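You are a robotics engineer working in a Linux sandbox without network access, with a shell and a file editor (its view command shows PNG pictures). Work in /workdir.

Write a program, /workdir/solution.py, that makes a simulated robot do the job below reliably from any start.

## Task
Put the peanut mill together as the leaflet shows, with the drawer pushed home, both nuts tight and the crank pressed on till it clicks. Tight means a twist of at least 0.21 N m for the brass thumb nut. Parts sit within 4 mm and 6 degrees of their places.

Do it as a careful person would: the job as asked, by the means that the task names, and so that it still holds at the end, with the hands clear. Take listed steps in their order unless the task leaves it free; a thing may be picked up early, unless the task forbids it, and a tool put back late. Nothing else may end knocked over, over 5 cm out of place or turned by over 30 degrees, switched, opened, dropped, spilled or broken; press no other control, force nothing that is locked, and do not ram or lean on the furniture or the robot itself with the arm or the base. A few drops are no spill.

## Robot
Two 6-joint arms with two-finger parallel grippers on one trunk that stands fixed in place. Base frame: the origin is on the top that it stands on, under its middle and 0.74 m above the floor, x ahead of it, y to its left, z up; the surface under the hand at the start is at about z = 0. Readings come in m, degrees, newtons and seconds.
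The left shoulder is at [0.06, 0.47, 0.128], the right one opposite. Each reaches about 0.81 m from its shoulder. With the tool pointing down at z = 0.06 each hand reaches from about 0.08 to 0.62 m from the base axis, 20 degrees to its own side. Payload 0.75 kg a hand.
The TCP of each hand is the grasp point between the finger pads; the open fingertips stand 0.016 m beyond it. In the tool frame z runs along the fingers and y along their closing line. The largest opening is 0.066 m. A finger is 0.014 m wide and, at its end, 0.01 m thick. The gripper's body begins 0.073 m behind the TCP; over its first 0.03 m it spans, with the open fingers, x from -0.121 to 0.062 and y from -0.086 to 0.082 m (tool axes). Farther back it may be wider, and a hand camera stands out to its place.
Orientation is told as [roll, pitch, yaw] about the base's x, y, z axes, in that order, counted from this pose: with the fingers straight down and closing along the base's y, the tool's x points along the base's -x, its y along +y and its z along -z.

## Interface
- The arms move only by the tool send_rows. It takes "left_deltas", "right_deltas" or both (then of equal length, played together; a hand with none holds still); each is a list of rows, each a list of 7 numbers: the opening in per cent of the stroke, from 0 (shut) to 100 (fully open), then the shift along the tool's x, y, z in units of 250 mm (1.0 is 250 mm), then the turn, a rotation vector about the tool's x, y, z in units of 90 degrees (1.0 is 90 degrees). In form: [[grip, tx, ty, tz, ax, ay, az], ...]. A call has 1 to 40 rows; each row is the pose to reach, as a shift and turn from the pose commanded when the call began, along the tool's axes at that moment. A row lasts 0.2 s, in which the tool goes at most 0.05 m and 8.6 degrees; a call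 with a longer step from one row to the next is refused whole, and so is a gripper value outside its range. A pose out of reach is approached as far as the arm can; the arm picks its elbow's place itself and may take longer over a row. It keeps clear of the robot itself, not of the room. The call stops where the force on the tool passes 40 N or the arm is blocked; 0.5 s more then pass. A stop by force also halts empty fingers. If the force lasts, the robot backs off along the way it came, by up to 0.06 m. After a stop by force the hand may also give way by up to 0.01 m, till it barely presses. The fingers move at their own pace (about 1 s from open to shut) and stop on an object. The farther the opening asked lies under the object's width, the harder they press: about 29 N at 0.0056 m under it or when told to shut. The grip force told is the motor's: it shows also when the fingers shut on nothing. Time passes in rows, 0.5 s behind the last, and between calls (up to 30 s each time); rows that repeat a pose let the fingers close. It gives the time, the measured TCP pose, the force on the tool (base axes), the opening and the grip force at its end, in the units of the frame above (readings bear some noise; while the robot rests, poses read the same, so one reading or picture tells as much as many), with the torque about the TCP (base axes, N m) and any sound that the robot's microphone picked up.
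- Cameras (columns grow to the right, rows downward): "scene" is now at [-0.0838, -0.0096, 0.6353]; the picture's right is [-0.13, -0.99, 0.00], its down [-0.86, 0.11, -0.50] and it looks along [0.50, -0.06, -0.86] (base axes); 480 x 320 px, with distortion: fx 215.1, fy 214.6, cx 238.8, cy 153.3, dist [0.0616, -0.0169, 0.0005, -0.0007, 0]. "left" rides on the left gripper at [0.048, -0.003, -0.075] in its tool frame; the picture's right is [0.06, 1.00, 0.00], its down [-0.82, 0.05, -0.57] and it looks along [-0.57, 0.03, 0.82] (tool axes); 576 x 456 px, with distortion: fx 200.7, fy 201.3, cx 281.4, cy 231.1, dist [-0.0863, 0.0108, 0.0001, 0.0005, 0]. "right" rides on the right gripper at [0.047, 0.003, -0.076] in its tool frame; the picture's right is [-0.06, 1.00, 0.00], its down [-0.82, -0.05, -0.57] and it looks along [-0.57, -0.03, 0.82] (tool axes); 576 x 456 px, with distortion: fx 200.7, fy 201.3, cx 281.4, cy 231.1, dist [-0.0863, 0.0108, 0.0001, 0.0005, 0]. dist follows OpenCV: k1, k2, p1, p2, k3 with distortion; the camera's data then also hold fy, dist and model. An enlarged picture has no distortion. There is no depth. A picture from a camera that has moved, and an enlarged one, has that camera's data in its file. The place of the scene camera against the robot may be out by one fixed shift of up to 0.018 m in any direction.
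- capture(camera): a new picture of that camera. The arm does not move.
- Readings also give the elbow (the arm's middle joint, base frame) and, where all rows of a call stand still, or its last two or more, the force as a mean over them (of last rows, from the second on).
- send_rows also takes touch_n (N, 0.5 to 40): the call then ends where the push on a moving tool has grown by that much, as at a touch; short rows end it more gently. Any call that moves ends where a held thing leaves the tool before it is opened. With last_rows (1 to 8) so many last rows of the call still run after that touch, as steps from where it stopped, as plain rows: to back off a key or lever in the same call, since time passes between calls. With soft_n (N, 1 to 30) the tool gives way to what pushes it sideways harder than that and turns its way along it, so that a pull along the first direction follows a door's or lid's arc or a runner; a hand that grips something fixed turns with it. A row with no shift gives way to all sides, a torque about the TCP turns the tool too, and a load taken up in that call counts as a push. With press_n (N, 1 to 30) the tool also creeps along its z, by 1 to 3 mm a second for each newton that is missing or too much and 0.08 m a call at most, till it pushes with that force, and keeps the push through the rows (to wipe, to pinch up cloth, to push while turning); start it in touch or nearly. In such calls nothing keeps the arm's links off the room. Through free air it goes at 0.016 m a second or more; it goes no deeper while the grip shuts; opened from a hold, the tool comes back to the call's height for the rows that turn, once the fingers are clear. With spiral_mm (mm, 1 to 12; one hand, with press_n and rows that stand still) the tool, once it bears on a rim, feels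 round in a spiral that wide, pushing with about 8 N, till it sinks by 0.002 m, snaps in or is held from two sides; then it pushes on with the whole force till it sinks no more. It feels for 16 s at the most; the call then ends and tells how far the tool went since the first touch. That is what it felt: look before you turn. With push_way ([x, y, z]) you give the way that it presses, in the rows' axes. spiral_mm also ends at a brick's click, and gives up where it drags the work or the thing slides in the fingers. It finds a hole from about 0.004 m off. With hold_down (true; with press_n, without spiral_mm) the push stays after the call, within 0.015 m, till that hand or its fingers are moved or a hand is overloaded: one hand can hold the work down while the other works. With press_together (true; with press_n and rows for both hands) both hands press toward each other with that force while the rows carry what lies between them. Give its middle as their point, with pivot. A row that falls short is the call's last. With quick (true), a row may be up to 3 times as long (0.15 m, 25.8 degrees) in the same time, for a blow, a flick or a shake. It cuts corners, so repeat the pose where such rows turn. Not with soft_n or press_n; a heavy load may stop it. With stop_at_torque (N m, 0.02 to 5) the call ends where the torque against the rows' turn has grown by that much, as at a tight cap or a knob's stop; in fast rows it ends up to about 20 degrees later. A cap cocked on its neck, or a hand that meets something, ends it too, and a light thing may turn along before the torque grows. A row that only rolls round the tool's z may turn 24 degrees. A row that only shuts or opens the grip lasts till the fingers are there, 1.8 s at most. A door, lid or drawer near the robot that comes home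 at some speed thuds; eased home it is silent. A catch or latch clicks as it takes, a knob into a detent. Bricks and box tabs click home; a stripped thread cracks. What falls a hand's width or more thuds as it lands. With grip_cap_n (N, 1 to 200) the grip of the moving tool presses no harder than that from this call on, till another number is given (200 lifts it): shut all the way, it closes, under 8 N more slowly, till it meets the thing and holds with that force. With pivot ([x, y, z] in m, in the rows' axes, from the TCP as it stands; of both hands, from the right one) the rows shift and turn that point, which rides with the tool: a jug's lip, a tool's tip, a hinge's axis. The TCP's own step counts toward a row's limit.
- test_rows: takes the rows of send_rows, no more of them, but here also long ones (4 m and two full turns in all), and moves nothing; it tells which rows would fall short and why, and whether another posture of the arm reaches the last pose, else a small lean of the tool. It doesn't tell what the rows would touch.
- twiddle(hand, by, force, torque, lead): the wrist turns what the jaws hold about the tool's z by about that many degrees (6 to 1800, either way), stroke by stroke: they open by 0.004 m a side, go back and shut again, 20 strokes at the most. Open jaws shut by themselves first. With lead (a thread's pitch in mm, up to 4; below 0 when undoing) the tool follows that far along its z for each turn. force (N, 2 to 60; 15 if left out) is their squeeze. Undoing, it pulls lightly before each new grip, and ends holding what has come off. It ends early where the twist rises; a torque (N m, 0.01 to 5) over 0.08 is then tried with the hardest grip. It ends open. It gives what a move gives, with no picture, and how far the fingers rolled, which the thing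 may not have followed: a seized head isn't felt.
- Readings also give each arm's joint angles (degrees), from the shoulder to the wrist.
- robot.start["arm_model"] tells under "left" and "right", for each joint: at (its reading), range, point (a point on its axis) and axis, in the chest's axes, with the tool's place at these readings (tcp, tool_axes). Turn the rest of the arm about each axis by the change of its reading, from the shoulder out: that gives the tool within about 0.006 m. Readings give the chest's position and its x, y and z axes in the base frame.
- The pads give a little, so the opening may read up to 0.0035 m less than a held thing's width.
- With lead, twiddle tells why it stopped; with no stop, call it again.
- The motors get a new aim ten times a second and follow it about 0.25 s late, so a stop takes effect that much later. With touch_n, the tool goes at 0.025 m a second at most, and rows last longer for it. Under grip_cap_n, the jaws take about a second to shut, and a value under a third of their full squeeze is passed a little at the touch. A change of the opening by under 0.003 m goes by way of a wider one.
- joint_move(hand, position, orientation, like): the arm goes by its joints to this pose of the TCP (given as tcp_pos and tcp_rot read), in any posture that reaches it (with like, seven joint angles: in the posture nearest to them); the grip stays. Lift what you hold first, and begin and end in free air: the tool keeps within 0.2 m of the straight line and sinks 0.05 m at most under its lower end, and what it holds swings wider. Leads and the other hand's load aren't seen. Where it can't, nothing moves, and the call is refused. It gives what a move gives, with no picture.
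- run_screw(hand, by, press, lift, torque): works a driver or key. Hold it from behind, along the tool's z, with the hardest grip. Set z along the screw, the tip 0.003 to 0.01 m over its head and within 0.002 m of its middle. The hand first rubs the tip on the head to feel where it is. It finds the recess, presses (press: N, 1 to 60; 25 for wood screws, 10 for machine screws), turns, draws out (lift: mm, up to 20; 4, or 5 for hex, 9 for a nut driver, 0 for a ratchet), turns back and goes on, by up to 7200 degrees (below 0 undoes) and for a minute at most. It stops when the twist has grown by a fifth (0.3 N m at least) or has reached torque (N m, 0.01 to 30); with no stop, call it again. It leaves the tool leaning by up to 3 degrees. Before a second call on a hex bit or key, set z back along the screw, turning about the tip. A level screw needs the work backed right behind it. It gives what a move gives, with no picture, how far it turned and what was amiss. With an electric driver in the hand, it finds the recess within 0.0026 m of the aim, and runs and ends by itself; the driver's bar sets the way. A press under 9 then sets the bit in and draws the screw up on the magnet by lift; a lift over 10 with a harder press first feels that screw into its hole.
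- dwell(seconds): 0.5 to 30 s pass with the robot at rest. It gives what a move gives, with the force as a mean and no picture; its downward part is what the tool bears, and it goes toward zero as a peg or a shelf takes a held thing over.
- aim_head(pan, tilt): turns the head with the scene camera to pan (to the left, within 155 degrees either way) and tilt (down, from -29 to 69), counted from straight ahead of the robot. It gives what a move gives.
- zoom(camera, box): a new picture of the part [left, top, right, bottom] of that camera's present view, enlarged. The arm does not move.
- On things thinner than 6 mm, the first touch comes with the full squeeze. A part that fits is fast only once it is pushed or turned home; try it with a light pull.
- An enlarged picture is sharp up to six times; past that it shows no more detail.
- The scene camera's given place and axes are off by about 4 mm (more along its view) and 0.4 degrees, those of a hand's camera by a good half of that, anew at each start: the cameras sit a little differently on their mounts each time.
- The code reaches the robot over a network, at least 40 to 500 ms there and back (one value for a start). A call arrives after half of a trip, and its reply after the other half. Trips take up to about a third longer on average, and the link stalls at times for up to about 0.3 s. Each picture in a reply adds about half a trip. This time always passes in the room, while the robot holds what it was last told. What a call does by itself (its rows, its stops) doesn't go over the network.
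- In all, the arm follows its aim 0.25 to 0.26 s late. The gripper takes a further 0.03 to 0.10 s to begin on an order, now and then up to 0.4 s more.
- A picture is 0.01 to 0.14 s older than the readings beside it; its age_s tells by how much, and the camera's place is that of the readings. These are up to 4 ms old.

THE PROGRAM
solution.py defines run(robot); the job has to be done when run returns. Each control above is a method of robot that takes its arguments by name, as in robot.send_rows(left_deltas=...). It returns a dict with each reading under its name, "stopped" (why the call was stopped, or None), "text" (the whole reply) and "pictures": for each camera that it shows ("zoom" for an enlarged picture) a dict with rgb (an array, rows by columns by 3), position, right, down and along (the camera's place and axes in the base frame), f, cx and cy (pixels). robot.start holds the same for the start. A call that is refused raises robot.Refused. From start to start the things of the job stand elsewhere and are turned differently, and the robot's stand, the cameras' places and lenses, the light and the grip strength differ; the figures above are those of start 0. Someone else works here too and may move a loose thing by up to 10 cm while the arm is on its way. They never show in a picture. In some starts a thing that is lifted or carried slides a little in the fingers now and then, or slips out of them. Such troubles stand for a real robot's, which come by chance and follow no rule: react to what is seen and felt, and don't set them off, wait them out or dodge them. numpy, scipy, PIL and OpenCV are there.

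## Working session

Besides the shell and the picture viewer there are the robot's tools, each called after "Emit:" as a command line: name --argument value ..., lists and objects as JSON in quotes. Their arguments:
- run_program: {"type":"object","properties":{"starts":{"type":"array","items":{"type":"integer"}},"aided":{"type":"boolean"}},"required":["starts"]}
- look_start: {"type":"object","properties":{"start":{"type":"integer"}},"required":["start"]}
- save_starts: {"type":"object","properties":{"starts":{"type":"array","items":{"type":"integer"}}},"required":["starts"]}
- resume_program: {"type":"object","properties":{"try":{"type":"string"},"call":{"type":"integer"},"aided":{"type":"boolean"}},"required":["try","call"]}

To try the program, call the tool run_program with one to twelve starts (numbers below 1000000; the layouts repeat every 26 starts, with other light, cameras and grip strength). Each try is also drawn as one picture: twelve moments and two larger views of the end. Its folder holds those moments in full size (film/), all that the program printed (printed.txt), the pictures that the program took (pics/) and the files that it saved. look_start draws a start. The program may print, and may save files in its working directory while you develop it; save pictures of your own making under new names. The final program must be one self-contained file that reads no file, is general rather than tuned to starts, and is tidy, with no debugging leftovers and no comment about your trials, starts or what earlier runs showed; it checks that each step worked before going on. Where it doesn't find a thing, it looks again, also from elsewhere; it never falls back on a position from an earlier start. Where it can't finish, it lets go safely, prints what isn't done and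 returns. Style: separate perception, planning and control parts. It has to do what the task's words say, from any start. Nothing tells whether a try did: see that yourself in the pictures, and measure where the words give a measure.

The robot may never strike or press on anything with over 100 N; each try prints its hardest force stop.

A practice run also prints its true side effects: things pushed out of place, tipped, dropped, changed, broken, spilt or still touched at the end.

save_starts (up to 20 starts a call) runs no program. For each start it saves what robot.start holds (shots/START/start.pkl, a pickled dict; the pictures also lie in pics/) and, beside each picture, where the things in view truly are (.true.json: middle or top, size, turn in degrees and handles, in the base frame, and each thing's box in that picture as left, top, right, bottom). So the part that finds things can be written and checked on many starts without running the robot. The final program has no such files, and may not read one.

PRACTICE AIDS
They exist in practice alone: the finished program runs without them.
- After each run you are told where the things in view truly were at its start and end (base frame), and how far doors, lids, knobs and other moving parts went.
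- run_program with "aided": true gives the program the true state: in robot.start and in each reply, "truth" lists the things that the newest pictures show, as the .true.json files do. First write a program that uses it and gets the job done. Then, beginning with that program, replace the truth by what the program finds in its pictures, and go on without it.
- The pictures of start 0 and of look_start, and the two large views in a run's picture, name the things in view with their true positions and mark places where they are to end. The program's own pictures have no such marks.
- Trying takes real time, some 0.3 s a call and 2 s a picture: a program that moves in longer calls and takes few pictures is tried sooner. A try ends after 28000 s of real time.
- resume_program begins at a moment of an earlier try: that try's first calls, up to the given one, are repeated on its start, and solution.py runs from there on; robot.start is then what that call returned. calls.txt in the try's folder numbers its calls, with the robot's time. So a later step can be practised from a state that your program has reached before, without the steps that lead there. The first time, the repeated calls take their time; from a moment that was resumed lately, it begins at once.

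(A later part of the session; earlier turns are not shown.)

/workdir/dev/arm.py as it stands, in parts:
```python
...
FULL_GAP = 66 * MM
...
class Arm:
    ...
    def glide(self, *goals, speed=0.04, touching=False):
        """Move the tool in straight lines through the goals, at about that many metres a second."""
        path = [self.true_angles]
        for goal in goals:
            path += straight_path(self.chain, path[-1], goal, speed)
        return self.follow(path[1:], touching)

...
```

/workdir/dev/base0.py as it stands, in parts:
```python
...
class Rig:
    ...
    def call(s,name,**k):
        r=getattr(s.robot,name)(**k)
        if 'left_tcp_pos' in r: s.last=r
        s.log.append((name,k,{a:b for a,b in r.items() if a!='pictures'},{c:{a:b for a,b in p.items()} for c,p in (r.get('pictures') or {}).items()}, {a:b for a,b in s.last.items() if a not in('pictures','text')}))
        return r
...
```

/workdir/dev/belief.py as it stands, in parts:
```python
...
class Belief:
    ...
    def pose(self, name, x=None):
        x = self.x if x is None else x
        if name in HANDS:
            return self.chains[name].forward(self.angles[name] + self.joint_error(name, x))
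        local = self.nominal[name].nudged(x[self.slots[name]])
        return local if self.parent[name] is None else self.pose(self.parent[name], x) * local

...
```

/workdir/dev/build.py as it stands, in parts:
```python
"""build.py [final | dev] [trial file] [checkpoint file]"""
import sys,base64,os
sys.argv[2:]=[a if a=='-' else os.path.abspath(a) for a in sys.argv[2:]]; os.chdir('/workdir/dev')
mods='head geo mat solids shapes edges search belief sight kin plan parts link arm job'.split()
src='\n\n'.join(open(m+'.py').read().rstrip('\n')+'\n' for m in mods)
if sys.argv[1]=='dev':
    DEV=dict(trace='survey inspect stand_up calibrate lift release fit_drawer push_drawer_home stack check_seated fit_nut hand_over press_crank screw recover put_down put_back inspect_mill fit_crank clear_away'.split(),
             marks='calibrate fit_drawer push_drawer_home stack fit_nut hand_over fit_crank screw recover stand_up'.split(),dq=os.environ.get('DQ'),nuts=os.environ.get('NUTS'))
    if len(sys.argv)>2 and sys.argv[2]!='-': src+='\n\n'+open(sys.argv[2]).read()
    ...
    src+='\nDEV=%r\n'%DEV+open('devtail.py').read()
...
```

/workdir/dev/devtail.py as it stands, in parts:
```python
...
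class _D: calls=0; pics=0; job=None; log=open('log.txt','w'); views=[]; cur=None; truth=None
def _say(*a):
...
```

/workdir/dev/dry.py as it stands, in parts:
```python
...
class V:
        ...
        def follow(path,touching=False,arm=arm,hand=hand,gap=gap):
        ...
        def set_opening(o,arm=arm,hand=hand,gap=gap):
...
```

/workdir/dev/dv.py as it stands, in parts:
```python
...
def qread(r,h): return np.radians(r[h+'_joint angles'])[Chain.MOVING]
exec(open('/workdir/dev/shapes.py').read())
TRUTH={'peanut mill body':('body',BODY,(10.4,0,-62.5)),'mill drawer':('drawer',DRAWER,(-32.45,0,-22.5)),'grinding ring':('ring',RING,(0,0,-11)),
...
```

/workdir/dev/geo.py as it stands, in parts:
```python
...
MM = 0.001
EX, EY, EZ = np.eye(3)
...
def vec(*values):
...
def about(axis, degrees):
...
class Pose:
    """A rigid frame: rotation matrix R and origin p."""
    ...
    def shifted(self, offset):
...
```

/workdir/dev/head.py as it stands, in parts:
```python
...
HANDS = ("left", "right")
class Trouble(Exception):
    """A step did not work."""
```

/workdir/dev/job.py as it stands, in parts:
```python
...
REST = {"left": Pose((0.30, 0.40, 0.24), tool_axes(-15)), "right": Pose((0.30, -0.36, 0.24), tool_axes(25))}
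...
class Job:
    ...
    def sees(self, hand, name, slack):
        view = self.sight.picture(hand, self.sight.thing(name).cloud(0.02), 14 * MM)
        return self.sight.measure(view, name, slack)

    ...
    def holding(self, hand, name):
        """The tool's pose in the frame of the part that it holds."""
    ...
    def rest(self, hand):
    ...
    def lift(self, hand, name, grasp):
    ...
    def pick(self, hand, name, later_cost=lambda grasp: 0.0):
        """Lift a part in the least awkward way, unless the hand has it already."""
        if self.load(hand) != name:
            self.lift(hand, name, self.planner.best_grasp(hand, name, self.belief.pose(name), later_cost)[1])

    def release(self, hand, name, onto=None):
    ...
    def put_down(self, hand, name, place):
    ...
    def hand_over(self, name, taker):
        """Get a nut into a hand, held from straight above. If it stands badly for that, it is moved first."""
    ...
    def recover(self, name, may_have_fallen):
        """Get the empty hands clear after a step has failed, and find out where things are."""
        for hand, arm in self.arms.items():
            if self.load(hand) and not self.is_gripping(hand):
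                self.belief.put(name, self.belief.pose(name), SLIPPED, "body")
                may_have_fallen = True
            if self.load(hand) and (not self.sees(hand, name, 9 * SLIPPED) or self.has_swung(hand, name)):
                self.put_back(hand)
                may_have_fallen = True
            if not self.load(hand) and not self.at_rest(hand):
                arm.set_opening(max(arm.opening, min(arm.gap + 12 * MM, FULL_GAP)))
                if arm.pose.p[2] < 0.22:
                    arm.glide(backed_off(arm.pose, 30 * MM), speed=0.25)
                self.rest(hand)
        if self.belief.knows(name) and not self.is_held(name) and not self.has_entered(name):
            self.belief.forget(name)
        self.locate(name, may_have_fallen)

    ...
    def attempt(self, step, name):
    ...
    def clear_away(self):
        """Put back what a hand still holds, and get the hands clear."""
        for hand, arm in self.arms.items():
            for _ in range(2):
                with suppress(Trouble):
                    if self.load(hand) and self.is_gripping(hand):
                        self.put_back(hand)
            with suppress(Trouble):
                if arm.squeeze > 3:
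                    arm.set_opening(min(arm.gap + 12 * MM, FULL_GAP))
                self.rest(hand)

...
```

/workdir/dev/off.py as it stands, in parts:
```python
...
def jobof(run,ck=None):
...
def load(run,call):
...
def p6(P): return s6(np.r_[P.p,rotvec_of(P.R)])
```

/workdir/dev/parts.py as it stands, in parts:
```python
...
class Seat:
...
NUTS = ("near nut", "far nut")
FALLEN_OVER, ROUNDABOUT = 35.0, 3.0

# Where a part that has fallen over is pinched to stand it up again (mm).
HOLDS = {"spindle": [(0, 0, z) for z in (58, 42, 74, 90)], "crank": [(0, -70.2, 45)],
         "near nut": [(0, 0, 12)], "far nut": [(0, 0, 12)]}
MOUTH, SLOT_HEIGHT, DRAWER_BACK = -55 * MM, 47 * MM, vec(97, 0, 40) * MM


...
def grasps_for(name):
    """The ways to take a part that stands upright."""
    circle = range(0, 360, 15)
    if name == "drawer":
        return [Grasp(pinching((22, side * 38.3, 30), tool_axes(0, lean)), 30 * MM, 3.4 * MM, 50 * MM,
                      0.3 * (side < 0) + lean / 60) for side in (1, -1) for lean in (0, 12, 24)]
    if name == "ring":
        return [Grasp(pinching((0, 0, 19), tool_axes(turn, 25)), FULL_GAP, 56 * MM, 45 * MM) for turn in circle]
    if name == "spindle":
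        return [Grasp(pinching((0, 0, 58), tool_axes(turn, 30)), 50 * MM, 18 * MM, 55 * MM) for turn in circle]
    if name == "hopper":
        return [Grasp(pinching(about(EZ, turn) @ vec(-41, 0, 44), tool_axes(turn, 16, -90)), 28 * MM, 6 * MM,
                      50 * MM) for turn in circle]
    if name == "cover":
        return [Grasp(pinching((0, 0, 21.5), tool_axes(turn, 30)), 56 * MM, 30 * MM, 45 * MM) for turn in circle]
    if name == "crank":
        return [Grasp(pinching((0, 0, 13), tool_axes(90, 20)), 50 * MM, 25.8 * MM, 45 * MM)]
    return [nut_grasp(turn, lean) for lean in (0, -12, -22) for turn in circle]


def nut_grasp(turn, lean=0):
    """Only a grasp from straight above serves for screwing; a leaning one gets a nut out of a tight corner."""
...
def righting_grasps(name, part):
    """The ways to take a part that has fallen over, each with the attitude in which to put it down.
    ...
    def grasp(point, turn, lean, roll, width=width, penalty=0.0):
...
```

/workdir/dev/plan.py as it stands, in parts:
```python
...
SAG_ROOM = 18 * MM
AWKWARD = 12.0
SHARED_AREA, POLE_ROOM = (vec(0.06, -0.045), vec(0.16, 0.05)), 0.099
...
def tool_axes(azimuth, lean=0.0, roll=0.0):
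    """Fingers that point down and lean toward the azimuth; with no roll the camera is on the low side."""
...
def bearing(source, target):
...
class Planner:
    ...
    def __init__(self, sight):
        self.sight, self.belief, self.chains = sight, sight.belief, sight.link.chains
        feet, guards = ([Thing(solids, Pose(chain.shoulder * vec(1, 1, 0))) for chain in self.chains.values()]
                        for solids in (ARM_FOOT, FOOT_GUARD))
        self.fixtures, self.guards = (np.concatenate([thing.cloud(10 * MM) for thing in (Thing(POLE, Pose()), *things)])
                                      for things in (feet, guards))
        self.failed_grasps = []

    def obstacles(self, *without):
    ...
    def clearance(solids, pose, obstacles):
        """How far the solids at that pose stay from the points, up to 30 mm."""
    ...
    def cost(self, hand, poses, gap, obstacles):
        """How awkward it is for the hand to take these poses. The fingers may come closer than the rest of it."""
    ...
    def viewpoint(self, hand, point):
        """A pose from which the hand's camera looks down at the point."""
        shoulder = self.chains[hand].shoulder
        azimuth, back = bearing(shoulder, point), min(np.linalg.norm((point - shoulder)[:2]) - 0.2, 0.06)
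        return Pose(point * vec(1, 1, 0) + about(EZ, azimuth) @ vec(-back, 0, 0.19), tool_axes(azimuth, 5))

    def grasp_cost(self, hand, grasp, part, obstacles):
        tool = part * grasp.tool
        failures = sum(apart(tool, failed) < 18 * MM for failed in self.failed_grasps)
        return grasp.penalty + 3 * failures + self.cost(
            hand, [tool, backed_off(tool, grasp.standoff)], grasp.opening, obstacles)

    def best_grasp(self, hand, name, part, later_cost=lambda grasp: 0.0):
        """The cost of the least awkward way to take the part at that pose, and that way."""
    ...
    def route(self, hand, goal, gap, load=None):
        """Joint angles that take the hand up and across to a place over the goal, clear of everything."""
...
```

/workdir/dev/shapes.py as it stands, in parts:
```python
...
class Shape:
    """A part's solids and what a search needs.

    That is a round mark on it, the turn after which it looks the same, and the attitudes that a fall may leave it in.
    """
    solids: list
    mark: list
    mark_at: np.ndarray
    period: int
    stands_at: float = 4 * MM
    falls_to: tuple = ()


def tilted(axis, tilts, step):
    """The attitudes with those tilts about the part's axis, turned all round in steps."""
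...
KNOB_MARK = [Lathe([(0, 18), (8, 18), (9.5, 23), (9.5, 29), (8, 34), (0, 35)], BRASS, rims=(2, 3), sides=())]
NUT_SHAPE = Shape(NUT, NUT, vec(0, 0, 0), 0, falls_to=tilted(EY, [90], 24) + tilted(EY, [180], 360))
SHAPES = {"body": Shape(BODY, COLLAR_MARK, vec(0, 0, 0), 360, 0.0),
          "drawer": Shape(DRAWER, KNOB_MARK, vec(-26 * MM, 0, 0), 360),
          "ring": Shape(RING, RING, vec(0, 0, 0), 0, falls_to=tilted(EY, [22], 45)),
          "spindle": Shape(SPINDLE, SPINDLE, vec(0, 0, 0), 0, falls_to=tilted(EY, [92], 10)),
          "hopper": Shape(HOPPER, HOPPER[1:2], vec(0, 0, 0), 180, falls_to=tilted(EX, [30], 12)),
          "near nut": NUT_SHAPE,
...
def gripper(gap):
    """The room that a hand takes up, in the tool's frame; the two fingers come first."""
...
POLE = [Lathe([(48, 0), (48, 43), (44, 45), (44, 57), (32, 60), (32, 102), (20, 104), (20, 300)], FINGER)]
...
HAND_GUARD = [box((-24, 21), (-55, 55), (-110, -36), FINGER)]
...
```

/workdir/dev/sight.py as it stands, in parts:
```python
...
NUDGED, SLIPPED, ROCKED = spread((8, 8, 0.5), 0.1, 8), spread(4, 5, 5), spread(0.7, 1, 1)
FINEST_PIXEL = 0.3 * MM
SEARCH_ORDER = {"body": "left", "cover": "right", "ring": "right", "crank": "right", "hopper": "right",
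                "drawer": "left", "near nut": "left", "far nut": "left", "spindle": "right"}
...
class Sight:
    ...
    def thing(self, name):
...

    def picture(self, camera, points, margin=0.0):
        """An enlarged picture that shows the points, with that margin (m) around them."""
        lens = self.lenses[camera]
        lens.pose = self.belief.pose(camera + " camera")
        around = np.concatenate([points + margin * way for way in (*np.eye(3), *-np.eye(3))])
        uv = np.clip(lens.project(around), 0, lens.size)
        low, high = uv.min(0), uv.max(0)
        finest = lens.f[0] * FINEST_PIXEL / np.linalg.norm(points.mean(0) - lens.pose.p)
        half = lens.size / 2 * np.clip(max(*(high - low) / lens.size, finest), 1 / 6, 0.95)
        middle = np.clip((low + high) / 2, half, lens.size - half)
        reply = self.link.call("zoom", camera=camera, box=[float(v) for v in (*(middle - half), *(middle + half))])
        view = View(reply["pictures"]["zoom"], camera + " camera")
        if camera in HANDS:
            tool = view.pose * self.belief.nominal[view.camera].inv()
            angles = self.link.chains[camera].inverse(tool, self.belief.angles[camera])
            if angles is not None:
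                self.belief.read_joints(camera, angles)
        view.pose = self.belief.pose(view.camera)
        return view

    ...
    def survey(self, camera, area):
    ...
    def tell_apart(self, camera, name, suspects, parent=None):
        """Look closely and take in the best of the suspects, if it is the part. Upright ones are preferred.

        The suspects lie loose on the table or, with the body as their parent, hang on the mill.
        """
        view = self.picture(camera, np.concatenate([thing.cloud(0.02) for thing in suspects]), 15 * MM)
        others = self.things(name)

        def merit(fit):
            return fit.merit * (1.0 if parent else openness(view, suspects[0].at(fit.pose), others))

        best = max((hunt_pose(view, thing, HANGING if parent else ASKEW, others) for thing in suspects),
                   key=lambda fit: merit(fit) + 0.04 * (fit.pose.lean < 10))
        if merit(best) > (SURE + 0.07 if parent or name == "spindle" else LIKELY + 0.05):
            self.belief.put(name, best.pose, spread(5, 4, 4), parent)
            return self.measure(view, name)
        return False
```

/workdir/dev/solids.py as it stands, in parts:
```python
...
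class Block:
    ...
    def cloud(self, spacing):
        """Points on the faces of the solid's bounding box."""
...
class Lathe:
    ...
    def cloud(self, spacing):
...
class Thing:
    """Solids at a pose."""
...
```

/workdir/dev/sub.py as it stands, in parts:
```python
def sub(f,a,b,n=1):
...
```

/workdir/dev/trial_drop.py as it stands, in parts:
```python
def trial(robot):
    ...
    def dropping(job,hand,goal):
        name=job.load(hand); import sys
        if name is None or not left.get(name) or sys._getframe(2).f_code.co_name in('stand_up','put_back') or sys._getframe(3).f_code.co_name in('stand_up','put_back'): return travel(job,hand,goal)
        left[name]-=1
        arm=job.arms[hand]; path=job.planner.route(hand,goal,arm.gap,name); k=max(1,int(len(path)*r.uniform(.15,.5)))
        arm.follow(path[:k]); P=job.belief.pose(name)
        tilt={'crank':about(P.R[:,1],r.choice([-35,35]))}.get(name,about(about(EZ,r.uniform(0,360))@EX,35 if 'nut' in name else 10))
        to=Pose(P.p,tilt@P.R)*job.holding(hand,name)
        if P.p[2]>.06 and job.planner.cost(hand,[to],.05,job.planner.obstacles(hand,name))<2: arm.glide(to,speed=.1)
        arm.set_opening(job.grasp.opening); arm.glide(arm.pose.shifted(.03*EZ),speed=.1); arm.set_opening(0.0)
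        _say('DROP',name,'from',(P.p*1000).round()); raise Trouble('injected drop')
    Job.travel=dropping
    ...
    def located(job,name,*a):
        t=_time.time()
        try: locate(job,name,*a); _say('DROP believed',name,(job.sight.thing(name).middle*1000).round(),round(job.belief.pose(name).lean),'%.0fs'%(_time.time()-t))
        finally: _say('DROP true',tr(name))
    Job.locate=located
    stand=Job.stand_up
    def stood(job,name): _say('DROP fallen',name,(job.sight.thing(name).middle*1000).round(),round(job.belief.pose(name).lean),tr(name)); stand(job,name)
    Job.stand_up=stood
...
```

```bash
cd /workdir; ls runs/046_start4/film | tr '\n' ' '
```

```text
00_0s.png 01_65s.png 02_96s.png 03_142s.png 04_214s.png 05_289s.png 06_359s.png 07_486s.png 08_684s.png 09_826s.png 10_830s.png 11_837s.png # notes (dev only)
```

View /workdir/runs/046_start4/film.png

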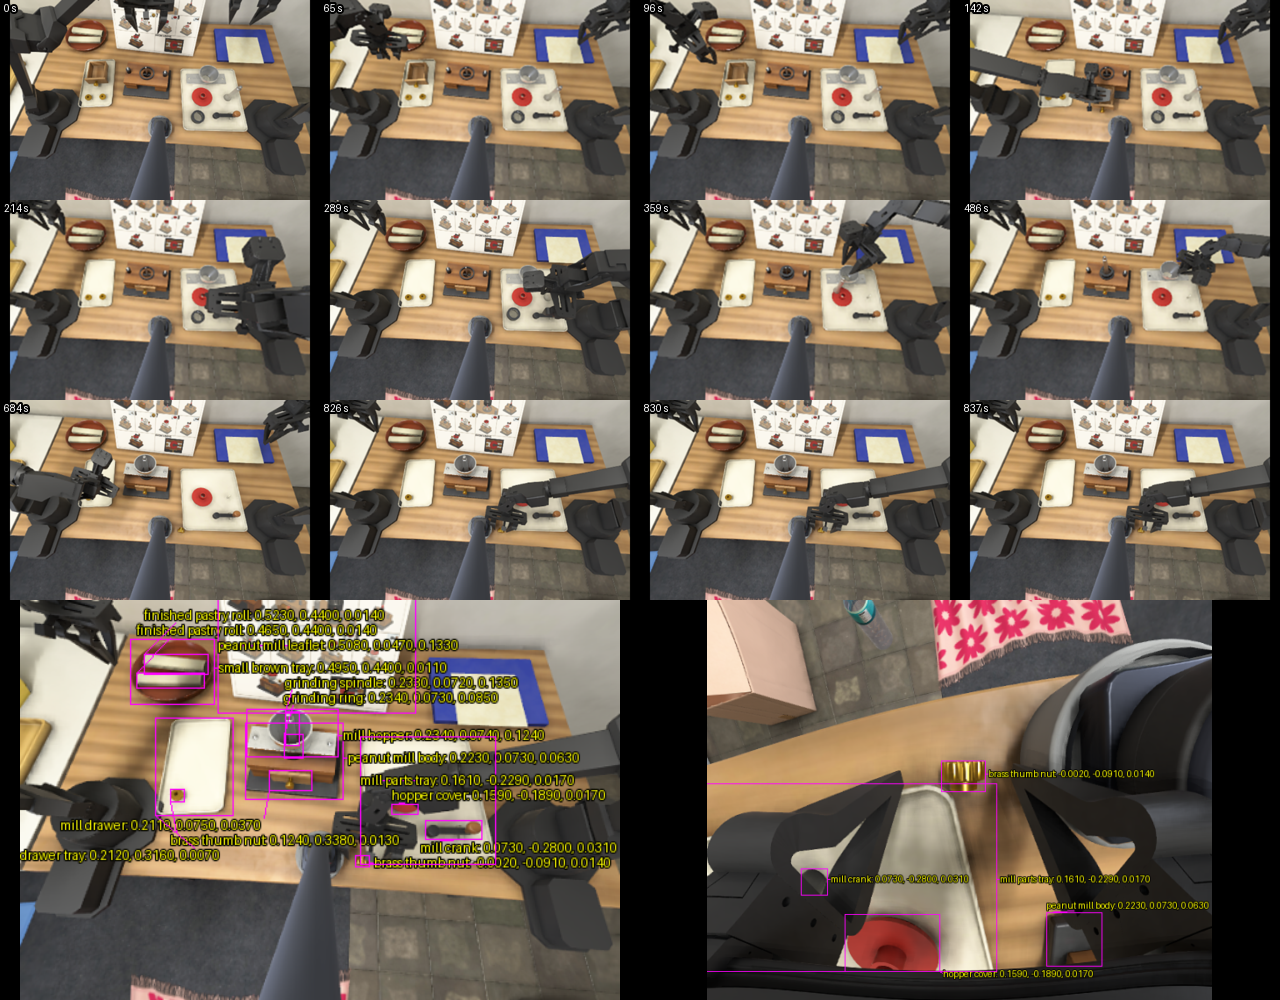

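```bash
cd /workdir; export OMP_NUM_THREADS=1 OPENBLAS_NUM_THREADS=1; grep -a -i 'left the\|leaves\|slipped\|thud' runs/03[0-9]*/log.txt runs/040*/log.txt runs/02*/log.txt | grep -av trouble | sed 's/  */ /g' | cut -c1-230; cat > /tmp/a.py <<'E'
import sys; sys.path.insert(0,"/workdir/dev")
from off import *
for c in (264,269,271):
    job,v=load('046_start4',c)
    P=job.belief.pose('right'); pl=job.planner
    for gap in (.046,.058):
        print(c,p6(P),[round(pl.clearance([s],P,pl.fixtures)*1000) for s in gripper(gap)],round(pl.clearance(HAND_GUARD,P,pl.guards)*1000))
job=jobof('046_start4',273); P=job.belief.pose('right'); pl=job.planner
for gap in (.046,.058): print(p6(P),[round(pl.clearance([s],P,pl.fixtures)*1000) for s in gripper(gap)],round(pl.clearance(HAND_GUARD,P,pl.guards)*1000))
name='near nut'; part=job.belief.pose(name); obs=pl.obstacles(name,*HANDS)
for c,h,g,a in sorted(((pl.grasp_cost(h,g,part,obs),h,g,a) for h in HANDS for g,a in righting_grasps(name,part)),key=lambda w:w[0])[:8]:
    P=part*g.tool; print(round(c,1),h,p6(P),[round(pl.clearance([s],P,pl.fixtures)*1000) for s in gripper(g.opening)],round(pl.clearance(HAND_GUARD,P,pl.guards)*1000))
E
python3 /tmp/a.py
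```

```text
runs/033_start0/log.txt:[35 118s] send_rows {} heard: thud 
runs/033_start0/log.txt:[50 151s] send_rows {} heard: thud 
runs/033_start0/log.txt:[64 186s] send_rows {} heard: thud 
runs/033_start0/log.txt:[137 370s] send_rows {} heard: thud 
runs/033_start0/log.txt:[151 410s] send_rows {} heard: thud 
runs/033_start0/log.txt:[165 447s] send_rows {} heard: thud 
runs/033_start0/log.txt:[182 492s] send_rows {} heard: thud 
runs/033_start1/log.txt:[17 68s] send_rows {} heard: thud 
runs/033_start1/log.txt:[80 205s] send_rows {} heard: thud 
runs/033_start1/log.txt:[110 263s] send_rows {} heard: thud 
runs/033_start1/log.txt:[140 329s] send_rows {} heard: thud 
runs/033_start12/log.txt:[49 146s] send_rows {} heard: thud 
runs/033_start12/log.txt:[78 216s] send_rows {} heard: thud 
runs/033_start12/log.txt:[92 246s] send_rows {} heard: thud 
runs/033_start12/log.txt:[106 277s] send_rows {} heard: thud 
runs/033_start12/log.txt:[149 385s] send_rows {} heard: thud 
runs/033_start12/log.txt:[165 422s] send_rows {} heard: thud 
runs/033_start12/log.txt:[179 456s] send_rows {} heard: thud 
runs/033_start4/log.txt:[48 135s] send_rows {} heard: thud 
runs/033_start4/log.txt:[63 165s] send_rows {} heard: thud 
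runs/033_start4/log.txt:[77 195s] send_rows {} heard: thud 
runs/033_start4/log.txt:[137 316s] send_rows {} heard: thud 
runs/033_start4/log.txt:[166 370s] send_rows {} heard: thud 
runs/033_start6/log.txt:[17 69s] send_rows {} heard: thud 
runs/033_start6/log.txt:[35 117s] send_rows {} heard: thud 
runs/033_start6/log.txt:[50 147s] send_rows {} heard: thud 
runs/033_start6/log.txt:[91 235s] send_rows {} stopped in row 7 (right hand): the held thing left the tool; the commanded pose is now the measured one 
runs/033_start6/log.txt:[111 280s] send_rows {} heard: thud 
runs/033_start6/log.txt:[140 349s] send_rows {} stopped in row 2 (left hand): the held thing left the tool; the commanded pose is now the measured one 
runs/034_start2/log.txt:[58 231s] send_rows {} heard: thud / stops so far: 1, the hardest at 50 N 
runs/037_start32/log.txt:[180 599s] send_rows {} stopped in row 8 (left hand): the held thing left the tool; the commanded pose is now the measured one 
runs/040_start54/log.txt:[264 948s] send_rows {} stopped in row 8 (right hand): the held thing left the tool; the commanded pose is now the measured one 
runs/040_start57/log.txt:[235 812s] send_rows {} stopped in row 7 (right hand): the held thing left the tool; the commanded pose is now the measured one 
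runs/040_start59/log.txt:[264 875s] send_rows {} stopped in row 10 (right hand): the held thing left the tool; the commanded pose is now the measured one 
runs/026_start3/log.txt:[54 163s] send_rows {} stopped in row 7 (right hand): the held thing left the tool; the commanded pose is now the measured one 
runs/026_start3/log.txt:[241 812s] send_rows {} stopped in row 9 (right hand): the held thing left the tool; the commanded pose is now the measured one 
runs/026_start3/log.txt:[267 868s] send_rows {} stopped in row 1 (right hand): the held thing left the tool; the commanded pose is now the measured one 
runs/029_start10/log.txt:[263 911s] send_rows {} stopped in row 9 (right hand): the held thing left the tool; the commanded pose is now the measured one 
runs/029_start32/log.txt:[26 93s] send_rows {} stopped in row 1 (left hand): the held thing left the tool; the commanded pose is now the measured one 
264 [   8.5 -149.2  189.1] [-134.5  114.3    5.8] [30, 30, 30, 30, 30, 15, 30] 30
264 [   8.5 -149.2  189.1] [-134.5  114.3    5.8] [30, 30, 30, 30, 30, 15, 30] 30
269 [ 18.8 -93.5  65.3] [ -10.1 -159.8   -2.2] [30, 15, 12, 30, 30, 30, 30] 9
269 [ 18.8 -93.5  65.3] [ -10.1 -159.8   -2.2] [30, 9, 12, 30, 30, 30, 30] 9
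271 [ 13.2 -90.6  46.8] [ -10.2 -159.6   -1.3] [30, 5, 8, 30, 30, 30, 30] 4
271 [ 13.2 -90.6  46.8] [ -10.2 -159.6   -1.3] [30, 2, 8, 30, 30, 30, 30] 4
[  8.2 -88.4  32.3] [ -10.4 -159.7   -1.4] [30, 2, 0, 30, 30, 30, 30] 2
[  8.2 -88.4  32.3] [ -10.4 -159.7   -1.4] [30, -4, 0, 30, 30, 30, 30] 2
21.7 right [  2.1 -90.7  22.1] [  -9.6 -159.7   -1.7] [30, 0, -9, 30, 30, 30, 25] 0
22.7 left [  2.1 -90.7  22.1] [  -9.6 -159.7   -1.7] [30, 0, -9, 30, 30, 30, 25] 0
23.3 right [ -2.5 -90.1  23.8] [-175.8   10.6   31. ] [0, 30, -9, 30, 30, 30, 25] 0
23.7 right [ -7.8 -89.5  22.6] [  8.1 134.8  -3.4] [30, 0, 1, 30, 30, 30, 30] -3
23.9 right [-10.1 -89.2  20.8] [170.9 -10.3  49. ] [-1, 30, -8, 27, 30, 30, 25] -3
23.9 right [ -6.4 -89.6  23.3] [  8.7 144.8  -2.8] [30, -1, -7, 28, 30, 30, 26] -3
24.3 left [ -2.5 -90.1  23.8] [-175.8   10.6   31. ] [0, 30, -9, 30, 30, 30, 25] 0
25.3 left [-10.1 -89.2  20.8] [170.9 -10.3  49. ] [-1, 30, -8, 27, 30, 30, 25] -3
```

```bash
cd /workdir/dev; export OMP_NUM_THREADS=1 OPENBLAS_NUM_THREADS=1; python3 - <<'E'
from sub import sub
# coarser pictures for knurled parts
sub('shapes.py','''    That is a round mark on it, the turn after which it looks the same, and the attitudes that a fall may leave it in.
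    """''','''    That is a round mark on it, the turn after which it looks the same, and the attitudes that a fall may leave it in.
    It is best measured in a picture whose pixels are no finer than its grain, which blurs a knurl.
    """''')
sub('shapes.py','''    falls_to: tuple = ()
''','''    falls_to: tuple = ()
    grain: float = 0.3 * MM
''')
sub('shapes.py','''falls_to=tilted(EY, [90], 24) + tilted(EY, [180], 360))''','''falls_to=tilted(EY, [90], 24) + tilted(EY, [180], 360), grain=0.5 * MM)''')
sub('sight.py','''FINEST_PIXEL = 0.3 * MM
''','')
sub('sight.py','''    def picture(self, camera, points, margin=0.0):''','''    def picture(self, camera, points, margin=0.0, grain=Shape.grain):''')
sub('sight.py','''lens.f[0] * FINEST_PIXEL /''','''lens.f[0] * grain /''')
sub('sight.py','''        view = self.picture(camera, np.concatenate([thing.cloud(0.02) for thing in suspects]), 15 * MM)
''','''        points = np.concatenate([thing.cloud(0.02) for thing in suspects])
        view = self.picture(camera, points, 15 * MM, SHAPES[name].grain)
''')
sub('job.py','''self.sight.thing(name).cloud(0.02), 14 * MM)''','''self.sight.thing(name).cloud(0.02), 14 * MM, SHAPES[name].grain)''')
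# oblique viewpoint near the shoulder
sub('plan.py','''        """A pose from which the hand's camera looks down at the point."""
        shoulder = self.chains[hand].shoulder
        azimuth, back = bearing(shoulder, point), min(np.linalg.norm((point - shoulder)[:2]) - 0.2, 0.06)
        return Pose(point * vec(1, 1, 0) + about(EZ, azimuth) @ vec(-back, 0, 0.19), tool_axes(azimuth, 5))''',
'''        """A pose from which the hand's camera looks down at the point aslant: from behind or else from the side."""
        shoulder = self.chains[hand].shoulder
        azimuth, back = bearing(shoulder, point), min(np.linalg.norm((point - shoulder)[:2]) - 0.2, 0.06)
        aside = 0.8 * (0.06 - back) * np.sign(shoulder[1])
        return Pose(point * vec(1, 1, 0) + about(EZ, azimuth) @ vec(-back, aside, 0.19), tool_axes(azimuth, 5))''')
# the pole is taboo
sub('plan.py','''        self.failed_grasps = []
''','''        self.pole, self.failed_grasps = Thing(POLE, Pose()).cloud(10 * MM), []
''')
sub('plan.py','''        return grasp.penalty + 3 * failures + self.cost(''','''        on_pole = self.clearance(gripper(grasp.opening), tool, self.pole) < 3 * MM
        return grasp.penalty + 3 * failures + FORBIDDEN * on_pole + self.cost(''')
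sub('plan.py','AWKWARD = 12.0','AWKWARD, FORBIDDEN = 12.0, 200.0')
sub('job.py','''            self.lift(hand, name, self.planner.best_grasp(hand, name, self.belief.pose(name), later_cost)[1])
''','''            cost, grasp = self.planner.best_grasp(hand, name, self.belief.pose(name), later_cost)
            if cost >= FORBIDDEN:
                raise Trouble(f"the {name} stands where it cannot be taken")
            self.lift(hand, name, grasp)
''')
sub('job.py','''                arm.set_opening(max(arm.opening, min(arm.gap + 12 * MM, FULL_GAP)))
''','''                if arm.squeeze > 3:
                    arm.set_opening(min(arm.gap + 12 * MM, FULL_GAP))
''')
sub('parts.py','''    if name == "crank":
        return ways + [(grasp((0, 0, 10), downward + lean, 90, roll, 20.3 * MM, ROUNDABOUT), part.R)
                       for lean in (0, -25, 25) for roll in (-90, 90)]
    return ways + [(grasp(point, downward, part.lean - back, roll, width, ROUNDABOUT), part.R)
                   for point in points for back in (0, -20) for roll in (0, 180)]
''','''    as_it_is = [grasp(point, downward, part.lean - back, roll, width, ROUNDABOUT)
                for point in points for back in (0, -20) for roll in (0, 180) if name != "crank"]
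    if name in FLATS and part.lean < 120:
        as_it_is += [grasp((0, 0, FLATS[name] / 2), downward + lean, 90, roll, FLATS[name] * MM, ROUNDABOUT)
                     for lean in (0, -25, 25) for roll in (-90, 90)]
    return ways + [(way, part.R) for way in as_it_is]
''')
sub('parts.py','''# Where a part that has fallen over is pinched to stand it up again (mm).
''','''# Where a part that has fallen over is pinched to stand it up again, and how far apart its flat ends are (mm).
''')
sub('parts.py','''"far nut": [(0, 0, 12)]}
''','''"far nut": [(0, 0, 12)]}
FLATS = {"crank": 20.3, "near nut": 18.0, "far nut": 18.0}
''')
E
cat > /tmp/a.py <<'E'
import sys; sys.path.insert(0,"/workdir/dev")
from off import *
job=jobof('046_start4',273); pl=job.planner
name='near nut'; part=job.belief.pose(name); obs=pl.obstacles(name,*HANDS)
for c,h,g,a in sorted(((pl.grasp_cost(h,g,part,obs),h,g,a) for h in HANDS for g,a in righting_grasps(name,part)),key=lambda w:w[0])[:8]:
    P=part*g.tool; print(round(c,1),h,p6(P),g.width,[round(pl.clearance([s],P,pl.fixtures)*1000) for s in gripper(g.opening)],round(pl.clearance(HAND_GUARD,P,pl.guards)*1000))
E
python3 /tmp/a.py; cat trial_topple.py; cat dry.py; python3 dry.py 2,5 | tail -30
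```

```text
3.2 right [ -0.9 -96.4  21.6] [-120.5 -106.3  -25.6] 0.018000000000000002 [30, 30, 30, 30, 30, 30, 30] 30
210.8 left [ -0.4 -92.9  23.5] [-134.1 -118.8    1.2] 0.018000000000000002 [24, 27, 30, 2, 30, 30, 25] 23
212.4 right [ -0.3 -91.9  23.7] [-106.   120.1   24.7] 0.018000000000000002 [30, 30, 30, 30, 30, -1, 30] 30
214.6 right [ -0.4 -92.9  23.5] [-134.1 -118.8    1.2] 0.018000000000000002 [24, 27, 30, 2, 30, 30, 25] 23
221.7 right [  2.1 -90.7  22.1] [  -9.6 -159.7   -1.7] 0.027600000000000003 [30, 0, -9, 30, 30, 30, 25] 0
222.7 left [  2.1 -90.7  22.1] [  -9.6 -159.7   -1.7] 0.027600000000000003 [30, 0, -9, 30, 30, 30, 25] 0
223.3 right [ -2.5 -90.1  23.8] [-175.8   10.6   31. ] 0.027600000000000003 [0, 30, -9, 30, 30, 30, 25] 0
223.7 right [ -7.8 -89.5  22.6] [  8.1 134.8  -3.4] 0.027600000000000003 [30, 0, 1, 30, 30, 30, 30] -3
def trial(robot):
    job=Job(robot); job.survey('drawer'); r=np.random.default_rng(int(abs(job.belief.pose('body').p[0])*1e6))
    def tr(name):
        job.link.call('capture',camera='scene'); return [((np.array(t['centre'])*1000).round().tolist(),t['tilt']) for t in _D.truth if (name.split()[-1] in t['name'].split()[-1])]
    for name in NAMES:
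        hand='left' if name in ('drawer','near nut','far nut') else 'right'
        try:
            job.use(hand); home=job.belief.pose(name); job.pick(hand,name); arm=job.arms[hand]
            for k in range(30):
                a=r.uniform(0,360); turn=about(about(EZ,a)@EX,r.uniform(45,60) if 'nut' in name else 28); P=job.belief.pose(name)
                place=Pose(home.p+vec(*r.uniform(-.02,.02,2),.06 if 'nut' in name else .03),turn@P.R); goal=place*job.holding(hand,name)
                if job.planner.cost(hand,[goal],.05,job.planner.obstacles(hand,name))<1: break
            job.travel(hand,goal); job.belief.forget(name); arm.set_opening(FULL_GAP); arm.glide(arm.pose.shifted(.06*EZ)); job.rest(hand)
            _say('DROP',name,tr(name))
            job.locate(name,True); _say('DROP believed',(job.sight.thing(name).middle*1000).round(),round(job.belief.pose(name).lean))
            for h in HANDS: job.rest(h)
            _say('DROP after',tr(name))
            if np.linalg.norm(job.belief.pose(name).p-home.p)>.1:
                job.use(hand); job.pick(hand,name); job.put_down(hand,name,Pose(home.p),bearing(job.arms[hand].chain.shoulder,home.p)); job.rest(hand)
        except Trouble as e:
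            _say('DROP trouble',name,e,tr(name)); job.clear_away()
NAMES=('spindle','near nut','far nut')
"""dry run: perfect kinematics and sight, random layouts; reports planning troubles and least clearances"""
import sys; sys.path.insert(0,"/workdir/dev"); from fake import *
import off, traceback
def truejob(st):
    f=Fake(st); job=Job(f)
    for n,p in f.truth:
        if n=='near nut' and job.belief.knows(n): n='far nut'
        job.belief.put(n,p,spread(1,1,1))
    return job
class V:
    def has_colour(s,uv,m): return np.ones(uv.shape[:-1])
    def project(s,p): return np.asarray(p)[...,:2]
def make(st,mill=None,moves={}):
    job=truejob(st); b=job.belief; job.link.readings=dict(job.link.readings); job.log=[]; job.step=None
    if mill is not None: b.put('body',mill,spread(1,1,1))
    for n,p in moves.items(): b.put(n,p,spread(1,1,1))
    S=job.sight; S.picture=lambda *a,**k:V(); S.measure=lambda *a,**k:True; S.take_stock=lambda *a,**k:[]
    for hand,arm in job.arms.items():
        def gap(arm=arm,hand=hand):
            job.link.readings[hand+'_finger_gap']=max(arm.opening,job.grasp.width if job.grasp and (job.load(hand) or job.gripping==hand) else 0)
        def follow(path,touching=False,arm=arm,hand=hand,gap=gap):
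            gap(); load=job.load(hand); P=job.planner; obs=P.obstacles(hand,load,job.step)
            for q in path[::-3][::-1]:
                if load and touching and job.step!=None and b.pose(load).p[2]<0.0005 and b.pose(load).p[0]<.17 and load!='drawer': break
                b.angles[hand]=q; pose=arm.pose; sol=gripper(arm.gap)
                body=P.clearance(sol[2:],pose,obs); fing=P.clearance(sol[:2],pose,obs)
                pole=P.clearance([Block(s.cloud(10*MM)/MM,UNKNOWN) for s in (DRAWER[0],DRAWER[-1])],b.pose(load),P.fixtures) if load=='drawer' else .1
                job.log.append((job.step,hand,body,fing,pole,np.degrees(q)))
            if job.step=='crank' and load and job.level('crank')<.181: job.link.sounds='click'
        def set_opening(o,arm=arm,hand=hand,gap=gap):
            arm.opening=o; job.gripping=hand if o==0 and sys._getframe(1).f_code.co_name=='lift' else None; gap()
        arm.follow=follow; arm.set_opening=set_opening
    job.gripping=None
    def screw(hand,name,side):
        arm=job.arms[hand]; seat=SEATS[name].place
        for az in (STROKE/2,-STROKE/2,0): arm.glide(b.pose('body')*seat*nut_grasp(-90*side+az).tool)
        b.put(name,b.pose('body')*seat,spread(1,1,1),'body')
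    job.screw=screw; lift=job.lift; job.picks=[]
    def lift2(hand,name,g):
        t=b.pose(name)*g.tool; P=job.planner
        job.picks.append('%s%s%s c%.1f g%.0f%s'%(hand[0],name[:3],(t.p[:2]*1000).round() if abs(t.p[1])<.07 else '',P.grasp_cost(hand,g,b.pose(name),P.obstacles(hand,name)),1000*P.clearance(HAND_GUARD,t,P.guards),' y%+.0f l%.0f'%(g.tool.p[1]*1000,180-t.lean) if name=='drawer' else ' l%.0f'%(180-t.lean) if 'nut' in name else '')); lift(hand,name,g)
    job.lift=lift2
    def attempt(step,name):
        job.step=name; step(name)
    job.attempt=attempt
    return job
def report(job):
    out=[]
    for st in dict.fromkeys(l[0] for l in job.log):
        L=np.array([l[2:5] for l in job.log if l[0]==st])*1000; m=L.min(0)
        if m[0]<8 or m[1]<2 or m[2]<4: out.append('%s body %.0f fing %.0f pole %.0f'%(st,*m))
    return out
def one(seed):
    import io,contextlib
    r=np.random.default_rng(seed); st=STARTS[r.integers(len(STARTS))]
    mill=None if seed<13 else upright((r.uniform(.21,.26),r.uniform(.022,.08),0),r.uniform(-16,16))
    if seed<13: st=seed
    job=make(st,mill); o=io.StringIO()
    try:
        with contextlib.redirect_stdout(o): job.assemble()
    except Exception: o.write(traceback.format_exc()[-400:])
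    m=job.belief.pose('body')
    return '%d st%d %s %.0f %s %s'%(seed,st,(m.p[:2]*1000).round(),m.yaw,o.getvalue().strip().replace('The mill is put together.','ok'),report(job)+[p for p in job.picks if 'dra' in p or 'nea' in p or 'far' in p or 'g30' not in p or 'c0' not in p])
if __name__=='__main__':
    from multiprocessing import Pool
    with Pool(os.cpu_count()) as p:
        for s in p.imap(one,map(int,sys.argv[1].split(",")) if "," in sys.argv[1] else range(int(sys.argv[1]),int(sys.argv[2]))): print(s,flush=True)
2 st2 [254.  35.] -9 ok ['drawer body 13 fing -3 pole 9', 'ring body 25 fing 2 pole 100', 'ldra c0.3 g30 y-38 l0', 'rspi c0.0 g11', 'lnea c0.0 g27 l0', 'lfar c0.6 g11 l12', 'rfar[ 95. -45.] c0.6 g30 l0']
5 st5 [217.  45.] 8 ok ['drawer body 6 fing -3 pole 12', 'ring body 24 fing 2 pole 100', 'far nut body 8 fing 5 pole 100', 'ldra c0.5 g30 y-38 l12', 'rspi c0.0 g12', 'lnea c0.0 g30 l0', 'lfar c0.1 g13 l0', 'rfar[ 90. -45.] c1.9 g30 l0']
```

```bash
cd /workdir/dev; cat > trial_rounds.py <<'E'
def trial(robot):
    job=Job(robot); job.survey('drawer'); seed=int(abs(job.belief.pose('body').p[0])*1e7); r=np.random.default_rng(seed)
    def tr(name):
        job.link.call('capture',camera='scene'); return [((np.array(t['centre'])*1000).round().tolist(),t['yaw'],t['tilt']) for t in _D.truth if (name.split()[-1] in t['name'].split()[-1])]
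    travel=Job.travel; left={}
    def dropping(job,hand,goal):
        name=job.load(hand); import sys
        if name is None or not left.get(name) or sys._getframe(2).f_code.co_name in('stand_up','put_back') or sys._getframe(3).f_code.co_name in('stand_up','put_back'): return travel(job,hand,goal)
        left[name]-=1
        arm=job.arms[hand]; path=job.planner.route(hand,goal,arm.gap,name); k=max(1,int(len(path)*r.uniform(.12,.3)))
        arm.follow(path[:k]); P=job.belief.pose(name)
        for _ in range(30):
            tilt=about(P.R[:,1],r.choice([-1,1])*r.uniform(50,70)) if name=='crank' else about(about(EZ,r.uniform(0,360))@EX,r.uniform(40,60))
            to=Pose(P.p+vec(0,0,max(0,.06-P.p[2])),tilt@P.R)*job.holding(hand,name)
            if job.planner.cost(hand,[to],.05,job.planner.obstacles(hand,name))<1: arm.glide(to,speed=.1); break
        arm.set_opening(job.grasp.opening); arm.glide(arm.pose.shifted(.03*EZ),speed=.1); arm.set_opening(0.0)
        _say('DROP',name,'from',(P.p*1000).round()); raise Trouble('injected drop')
    Job.travel=dropping
    locate=Job.locate
    def located(job,name,*a):
        t=_time.time()
        try: locate(job,name,*a); _say('DROP believed',name,(job.sight.thing(name).middle*1000).round(),round(job.belief.pose(name).lean),'%.0fs'%(_time.time()-t))
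        finally: _say('DROP true',tr(name))
    Job.locate=located
    stand=Job.stand_up
    def stood(job,name): _say('DROP fallen',name,(job.sight.thing(name).middle*1000).round(),round(job.belief.pose(name).lean),tr(name)); stand(job,name)
    Job.stand_up=stood
    def finish(job,name,step):
        job.attempt(step,name); job.done.append(name); job.link.sounds=''
    try:
        if MODE=='crank':
            for name in ('ring','spindle','hopper','cover'): finish(job,name,job.stack)
            left['crank']=2; finish(job,'crank',job.fit_crank); print('crank done')
        else:
            def get(name):
                hand='left' if name=='near nut' else 'right'
                job.hand_over(name,hand); job.travel(hand,REST[hand]); _say('DROP held',name,tr(name)); job.put_down(hand,name,Pose((.3,.2 if hand=='left' else -.09,0))); job.rest(hand)
            for name in NUTS:
                left[name]=2; job.attempt(get,name); print(name,'done')
    finally: job.clear_away()
E
cd ..; (cat dev/trial_rounds.py; echo "MODE='crank'") > /tmp/t_crank.py;  (cat dev/trial_rounds.py; echo "MODE='nut'") > /tmp/t_nut.py; python3 dev/build.py dev /tmp/t_crank.py
```

```text
built 2398 lines
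```

Emit:
run_program --starts '[61,62]' --aided true

```text
start 61: the program ran to its end; ended at 1056 s after 273 calls; force stops 1, the hardest at 41 N; side effects: none; picture: runs/047_start61/film.png
truly, at the start (base frame, m): peanut mill body middle [0.234, 0.051, 0.063], turned -103.0 degrees; mill drawer middle [0.228, 0.317, 0.027], turned -81.0 degrees; grinding ring middle [0.052, -0.17, 0.015], turned -90.0 degrees; grinding spindle middle [0.15, -0.32, 0.063], turned -90.0 degrees; mill hopper middle [0.25, -0.23, 0.032], turned -90.0 degrees; hopper cover middle [0.15, -0.2, 0.017], turned -90.0 degrees; brass thumb nut middle [0.107, 0.33, 0.013], turned -81.0 degrees; brass thumb nut middle [0.118, 0.267, 0.013], turned -81.0 degrees; mill crank middle [0.06, -0.287, 0.031], turned -90.0 degrees; large pastry sheet middle [0.444, -0.42, 0.016]; peanut mill leaflet middle [0.506, 0.074, 0.133], turned -91.0 degrees; blue pastry board middle [0.48, -0.42, 0.008], turned -90.0 degrees; mill parts tray middle [0.15, -0.24, 0.017], turned -90.0 degrees; drawer tray middle [0.197, 0.312, 0.007], turned -81.0 degrees
truly, at the end (base frame, m): peanut mill body middle [0.234, 0.051, 0.063], turned -103.0 degrees; mill drawer middle [0.228, 0.317, 0.027], turned -81.0 degrees; grinding ring middle [0.243, 0.048, 0.085], turned -19.0 degrees; grinding spindle middle [0.244, 0.048, 0.135], turned 174.0 degrees; mill hopper middle [0.244, 0.048, 0.124], turned -102.0 degrees; hopper cover middle [0.244, 0.047, 0.158], turned -20.0 degrees; brass thumb nut middle [0.107, 0.33, 0.013], turned -81.0 degrees; brass thumb nut middle [0.118, 0.267, 0.013], turned -81.0 degrees; mill crank middle [0.007, -0.307, 0.026], turned 49.0 degrees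; drawer tray middle [0.197, 0.312, 0.007], turned -81.0 degrees; large pastry sheet middle [0.444, -0.42, 0.016]; finished pastry roll middle [0.465, 0.44, 0.014], turned -87.0 degrees; blue pastry board middle [0.48, -0.42, 0.008], turned -90.0 degrees; mill parts tray middle [0.149, -0.239, 0.017], turned -90.0 degrees; small brown tray middle [0.495, 0.44, 0.011], turned -90.0 degrees; finished pastry roll middle [0.523, 0.44, 0.014], turned -94.0 degrees
1629, in follow
    self.check(reply)
    ~~~~~~~~~~^^^^^^^
  File "solution.py", line 1615, in check
    raise Trouble(f"the {self.hand} arm fell short")
<run_path>.Trouble: the right arm fell short

start 62: the program ran to its end; ended at 1438 s after 371 calls; force stops 1, the hardest at 42 N; side effects: ml crank is still touched; picture: runs/047_start62/film.png
truly, at the start (base frame, m): peanut mill body middle [0.233, 0.058, 0.063], turned -105.0 degrees; mill drawer middle [0.163, 0.283, 0.027], turned -88.0 degrees; grinding ring middle [0.045, -0.159, 0.015], turned -92.0 degrees; grinding spindle middle [0.137, -0.313, 0.063], turned -92.0 degrees; mill hopper middle [0.24, -0.227, 0.032], turned -92.0 degrees; hopper cover middle [0.142, -0.193, 0.017], turned -92.0 degrees; brass thumb nut middle [0.045, 0.312, 0.013], turned -88.0 degrees; brass thumb nut middle [0.047, 0.248, 0.013], turned -88.0 degrees; mill crank middle [0.048, -0.276, 0.031], turned -92.0 degrees; finished pastry roll middle [0.465, 0.44, 0.014], turned -87.0 degrees; small brown tray middle [0.495, 0.44, 0.011], turned -90.0 degrees; finished pastry roll middle [0.523, 0.44, 0.014], turned -94.0 degrees; mill parts tray middle [0.14, -0.233, 0.017], turned -92.0 degrees; large pastry sheet middle [0.444, -0.42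, 0.016]; peanut mill leaflet middle [0.504, 0.04, 0.133], turned -93.0 degrees; blue pastry board middle [0.48, -0.42, 0.008], turned -90.0 degrees
truly, at the end (base frame, m): peanut mill body middle [0.233, 0.058, 0.063], turned -105.0 degrees; mill drawer middle [0.163, 0.283, 0.027], turned -88.0 degrees; grinding ring middle [0.243, 0.056, 0.085], turned -22.0 degrees; grinding spindle middle [0.243, 0.055, 0.135], turned 158.0 degrees; mill hopper middle [0.243, 0.056, 0.124], turned -105.0 degrees; hopper cover middle [0.244, 0.055, 0.158], turned -22.0 degrees; brass thumb nut middle [0.045, 0.312, 0.013], turned -88.0 degrees; brass thumb nut middle [0.047, 0.248, 0.013], turned -88.0 degrees; mill crank middle [0.095, -0.326, 0.029], turned 91.0 degrees; large pastry sheet middle [0.444, -0.42, 0.016]; finished pastry roll middle [0.465, 0.44, 0.014], turned -87.0 degrees; blue pastry board middle [0.48, -0.42, 0.008], turned -90.0 degrees; small brown tray middle [0.495, 0.44, 0.011], turned -90.0 degrees; mill parts tray middle [0.14, -0.231, 0.017], turned -92.0 degrees; drawer tray middle [0.131, 0.282, 0.007], turned -88.0 degrees; finished pastry roll middle [0.523, 0.44, 0.014], turned -94.0 degrees
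n),'%.0fs'%(_time.time()-t))
         ~~~~~~^^^^^^^^^^^^^
  File "solution.py", line 2160, in locate
    raise Trouble(f"the {name} is not to be seen")
<run_path>.Trouble: the crank is not to be seen
```

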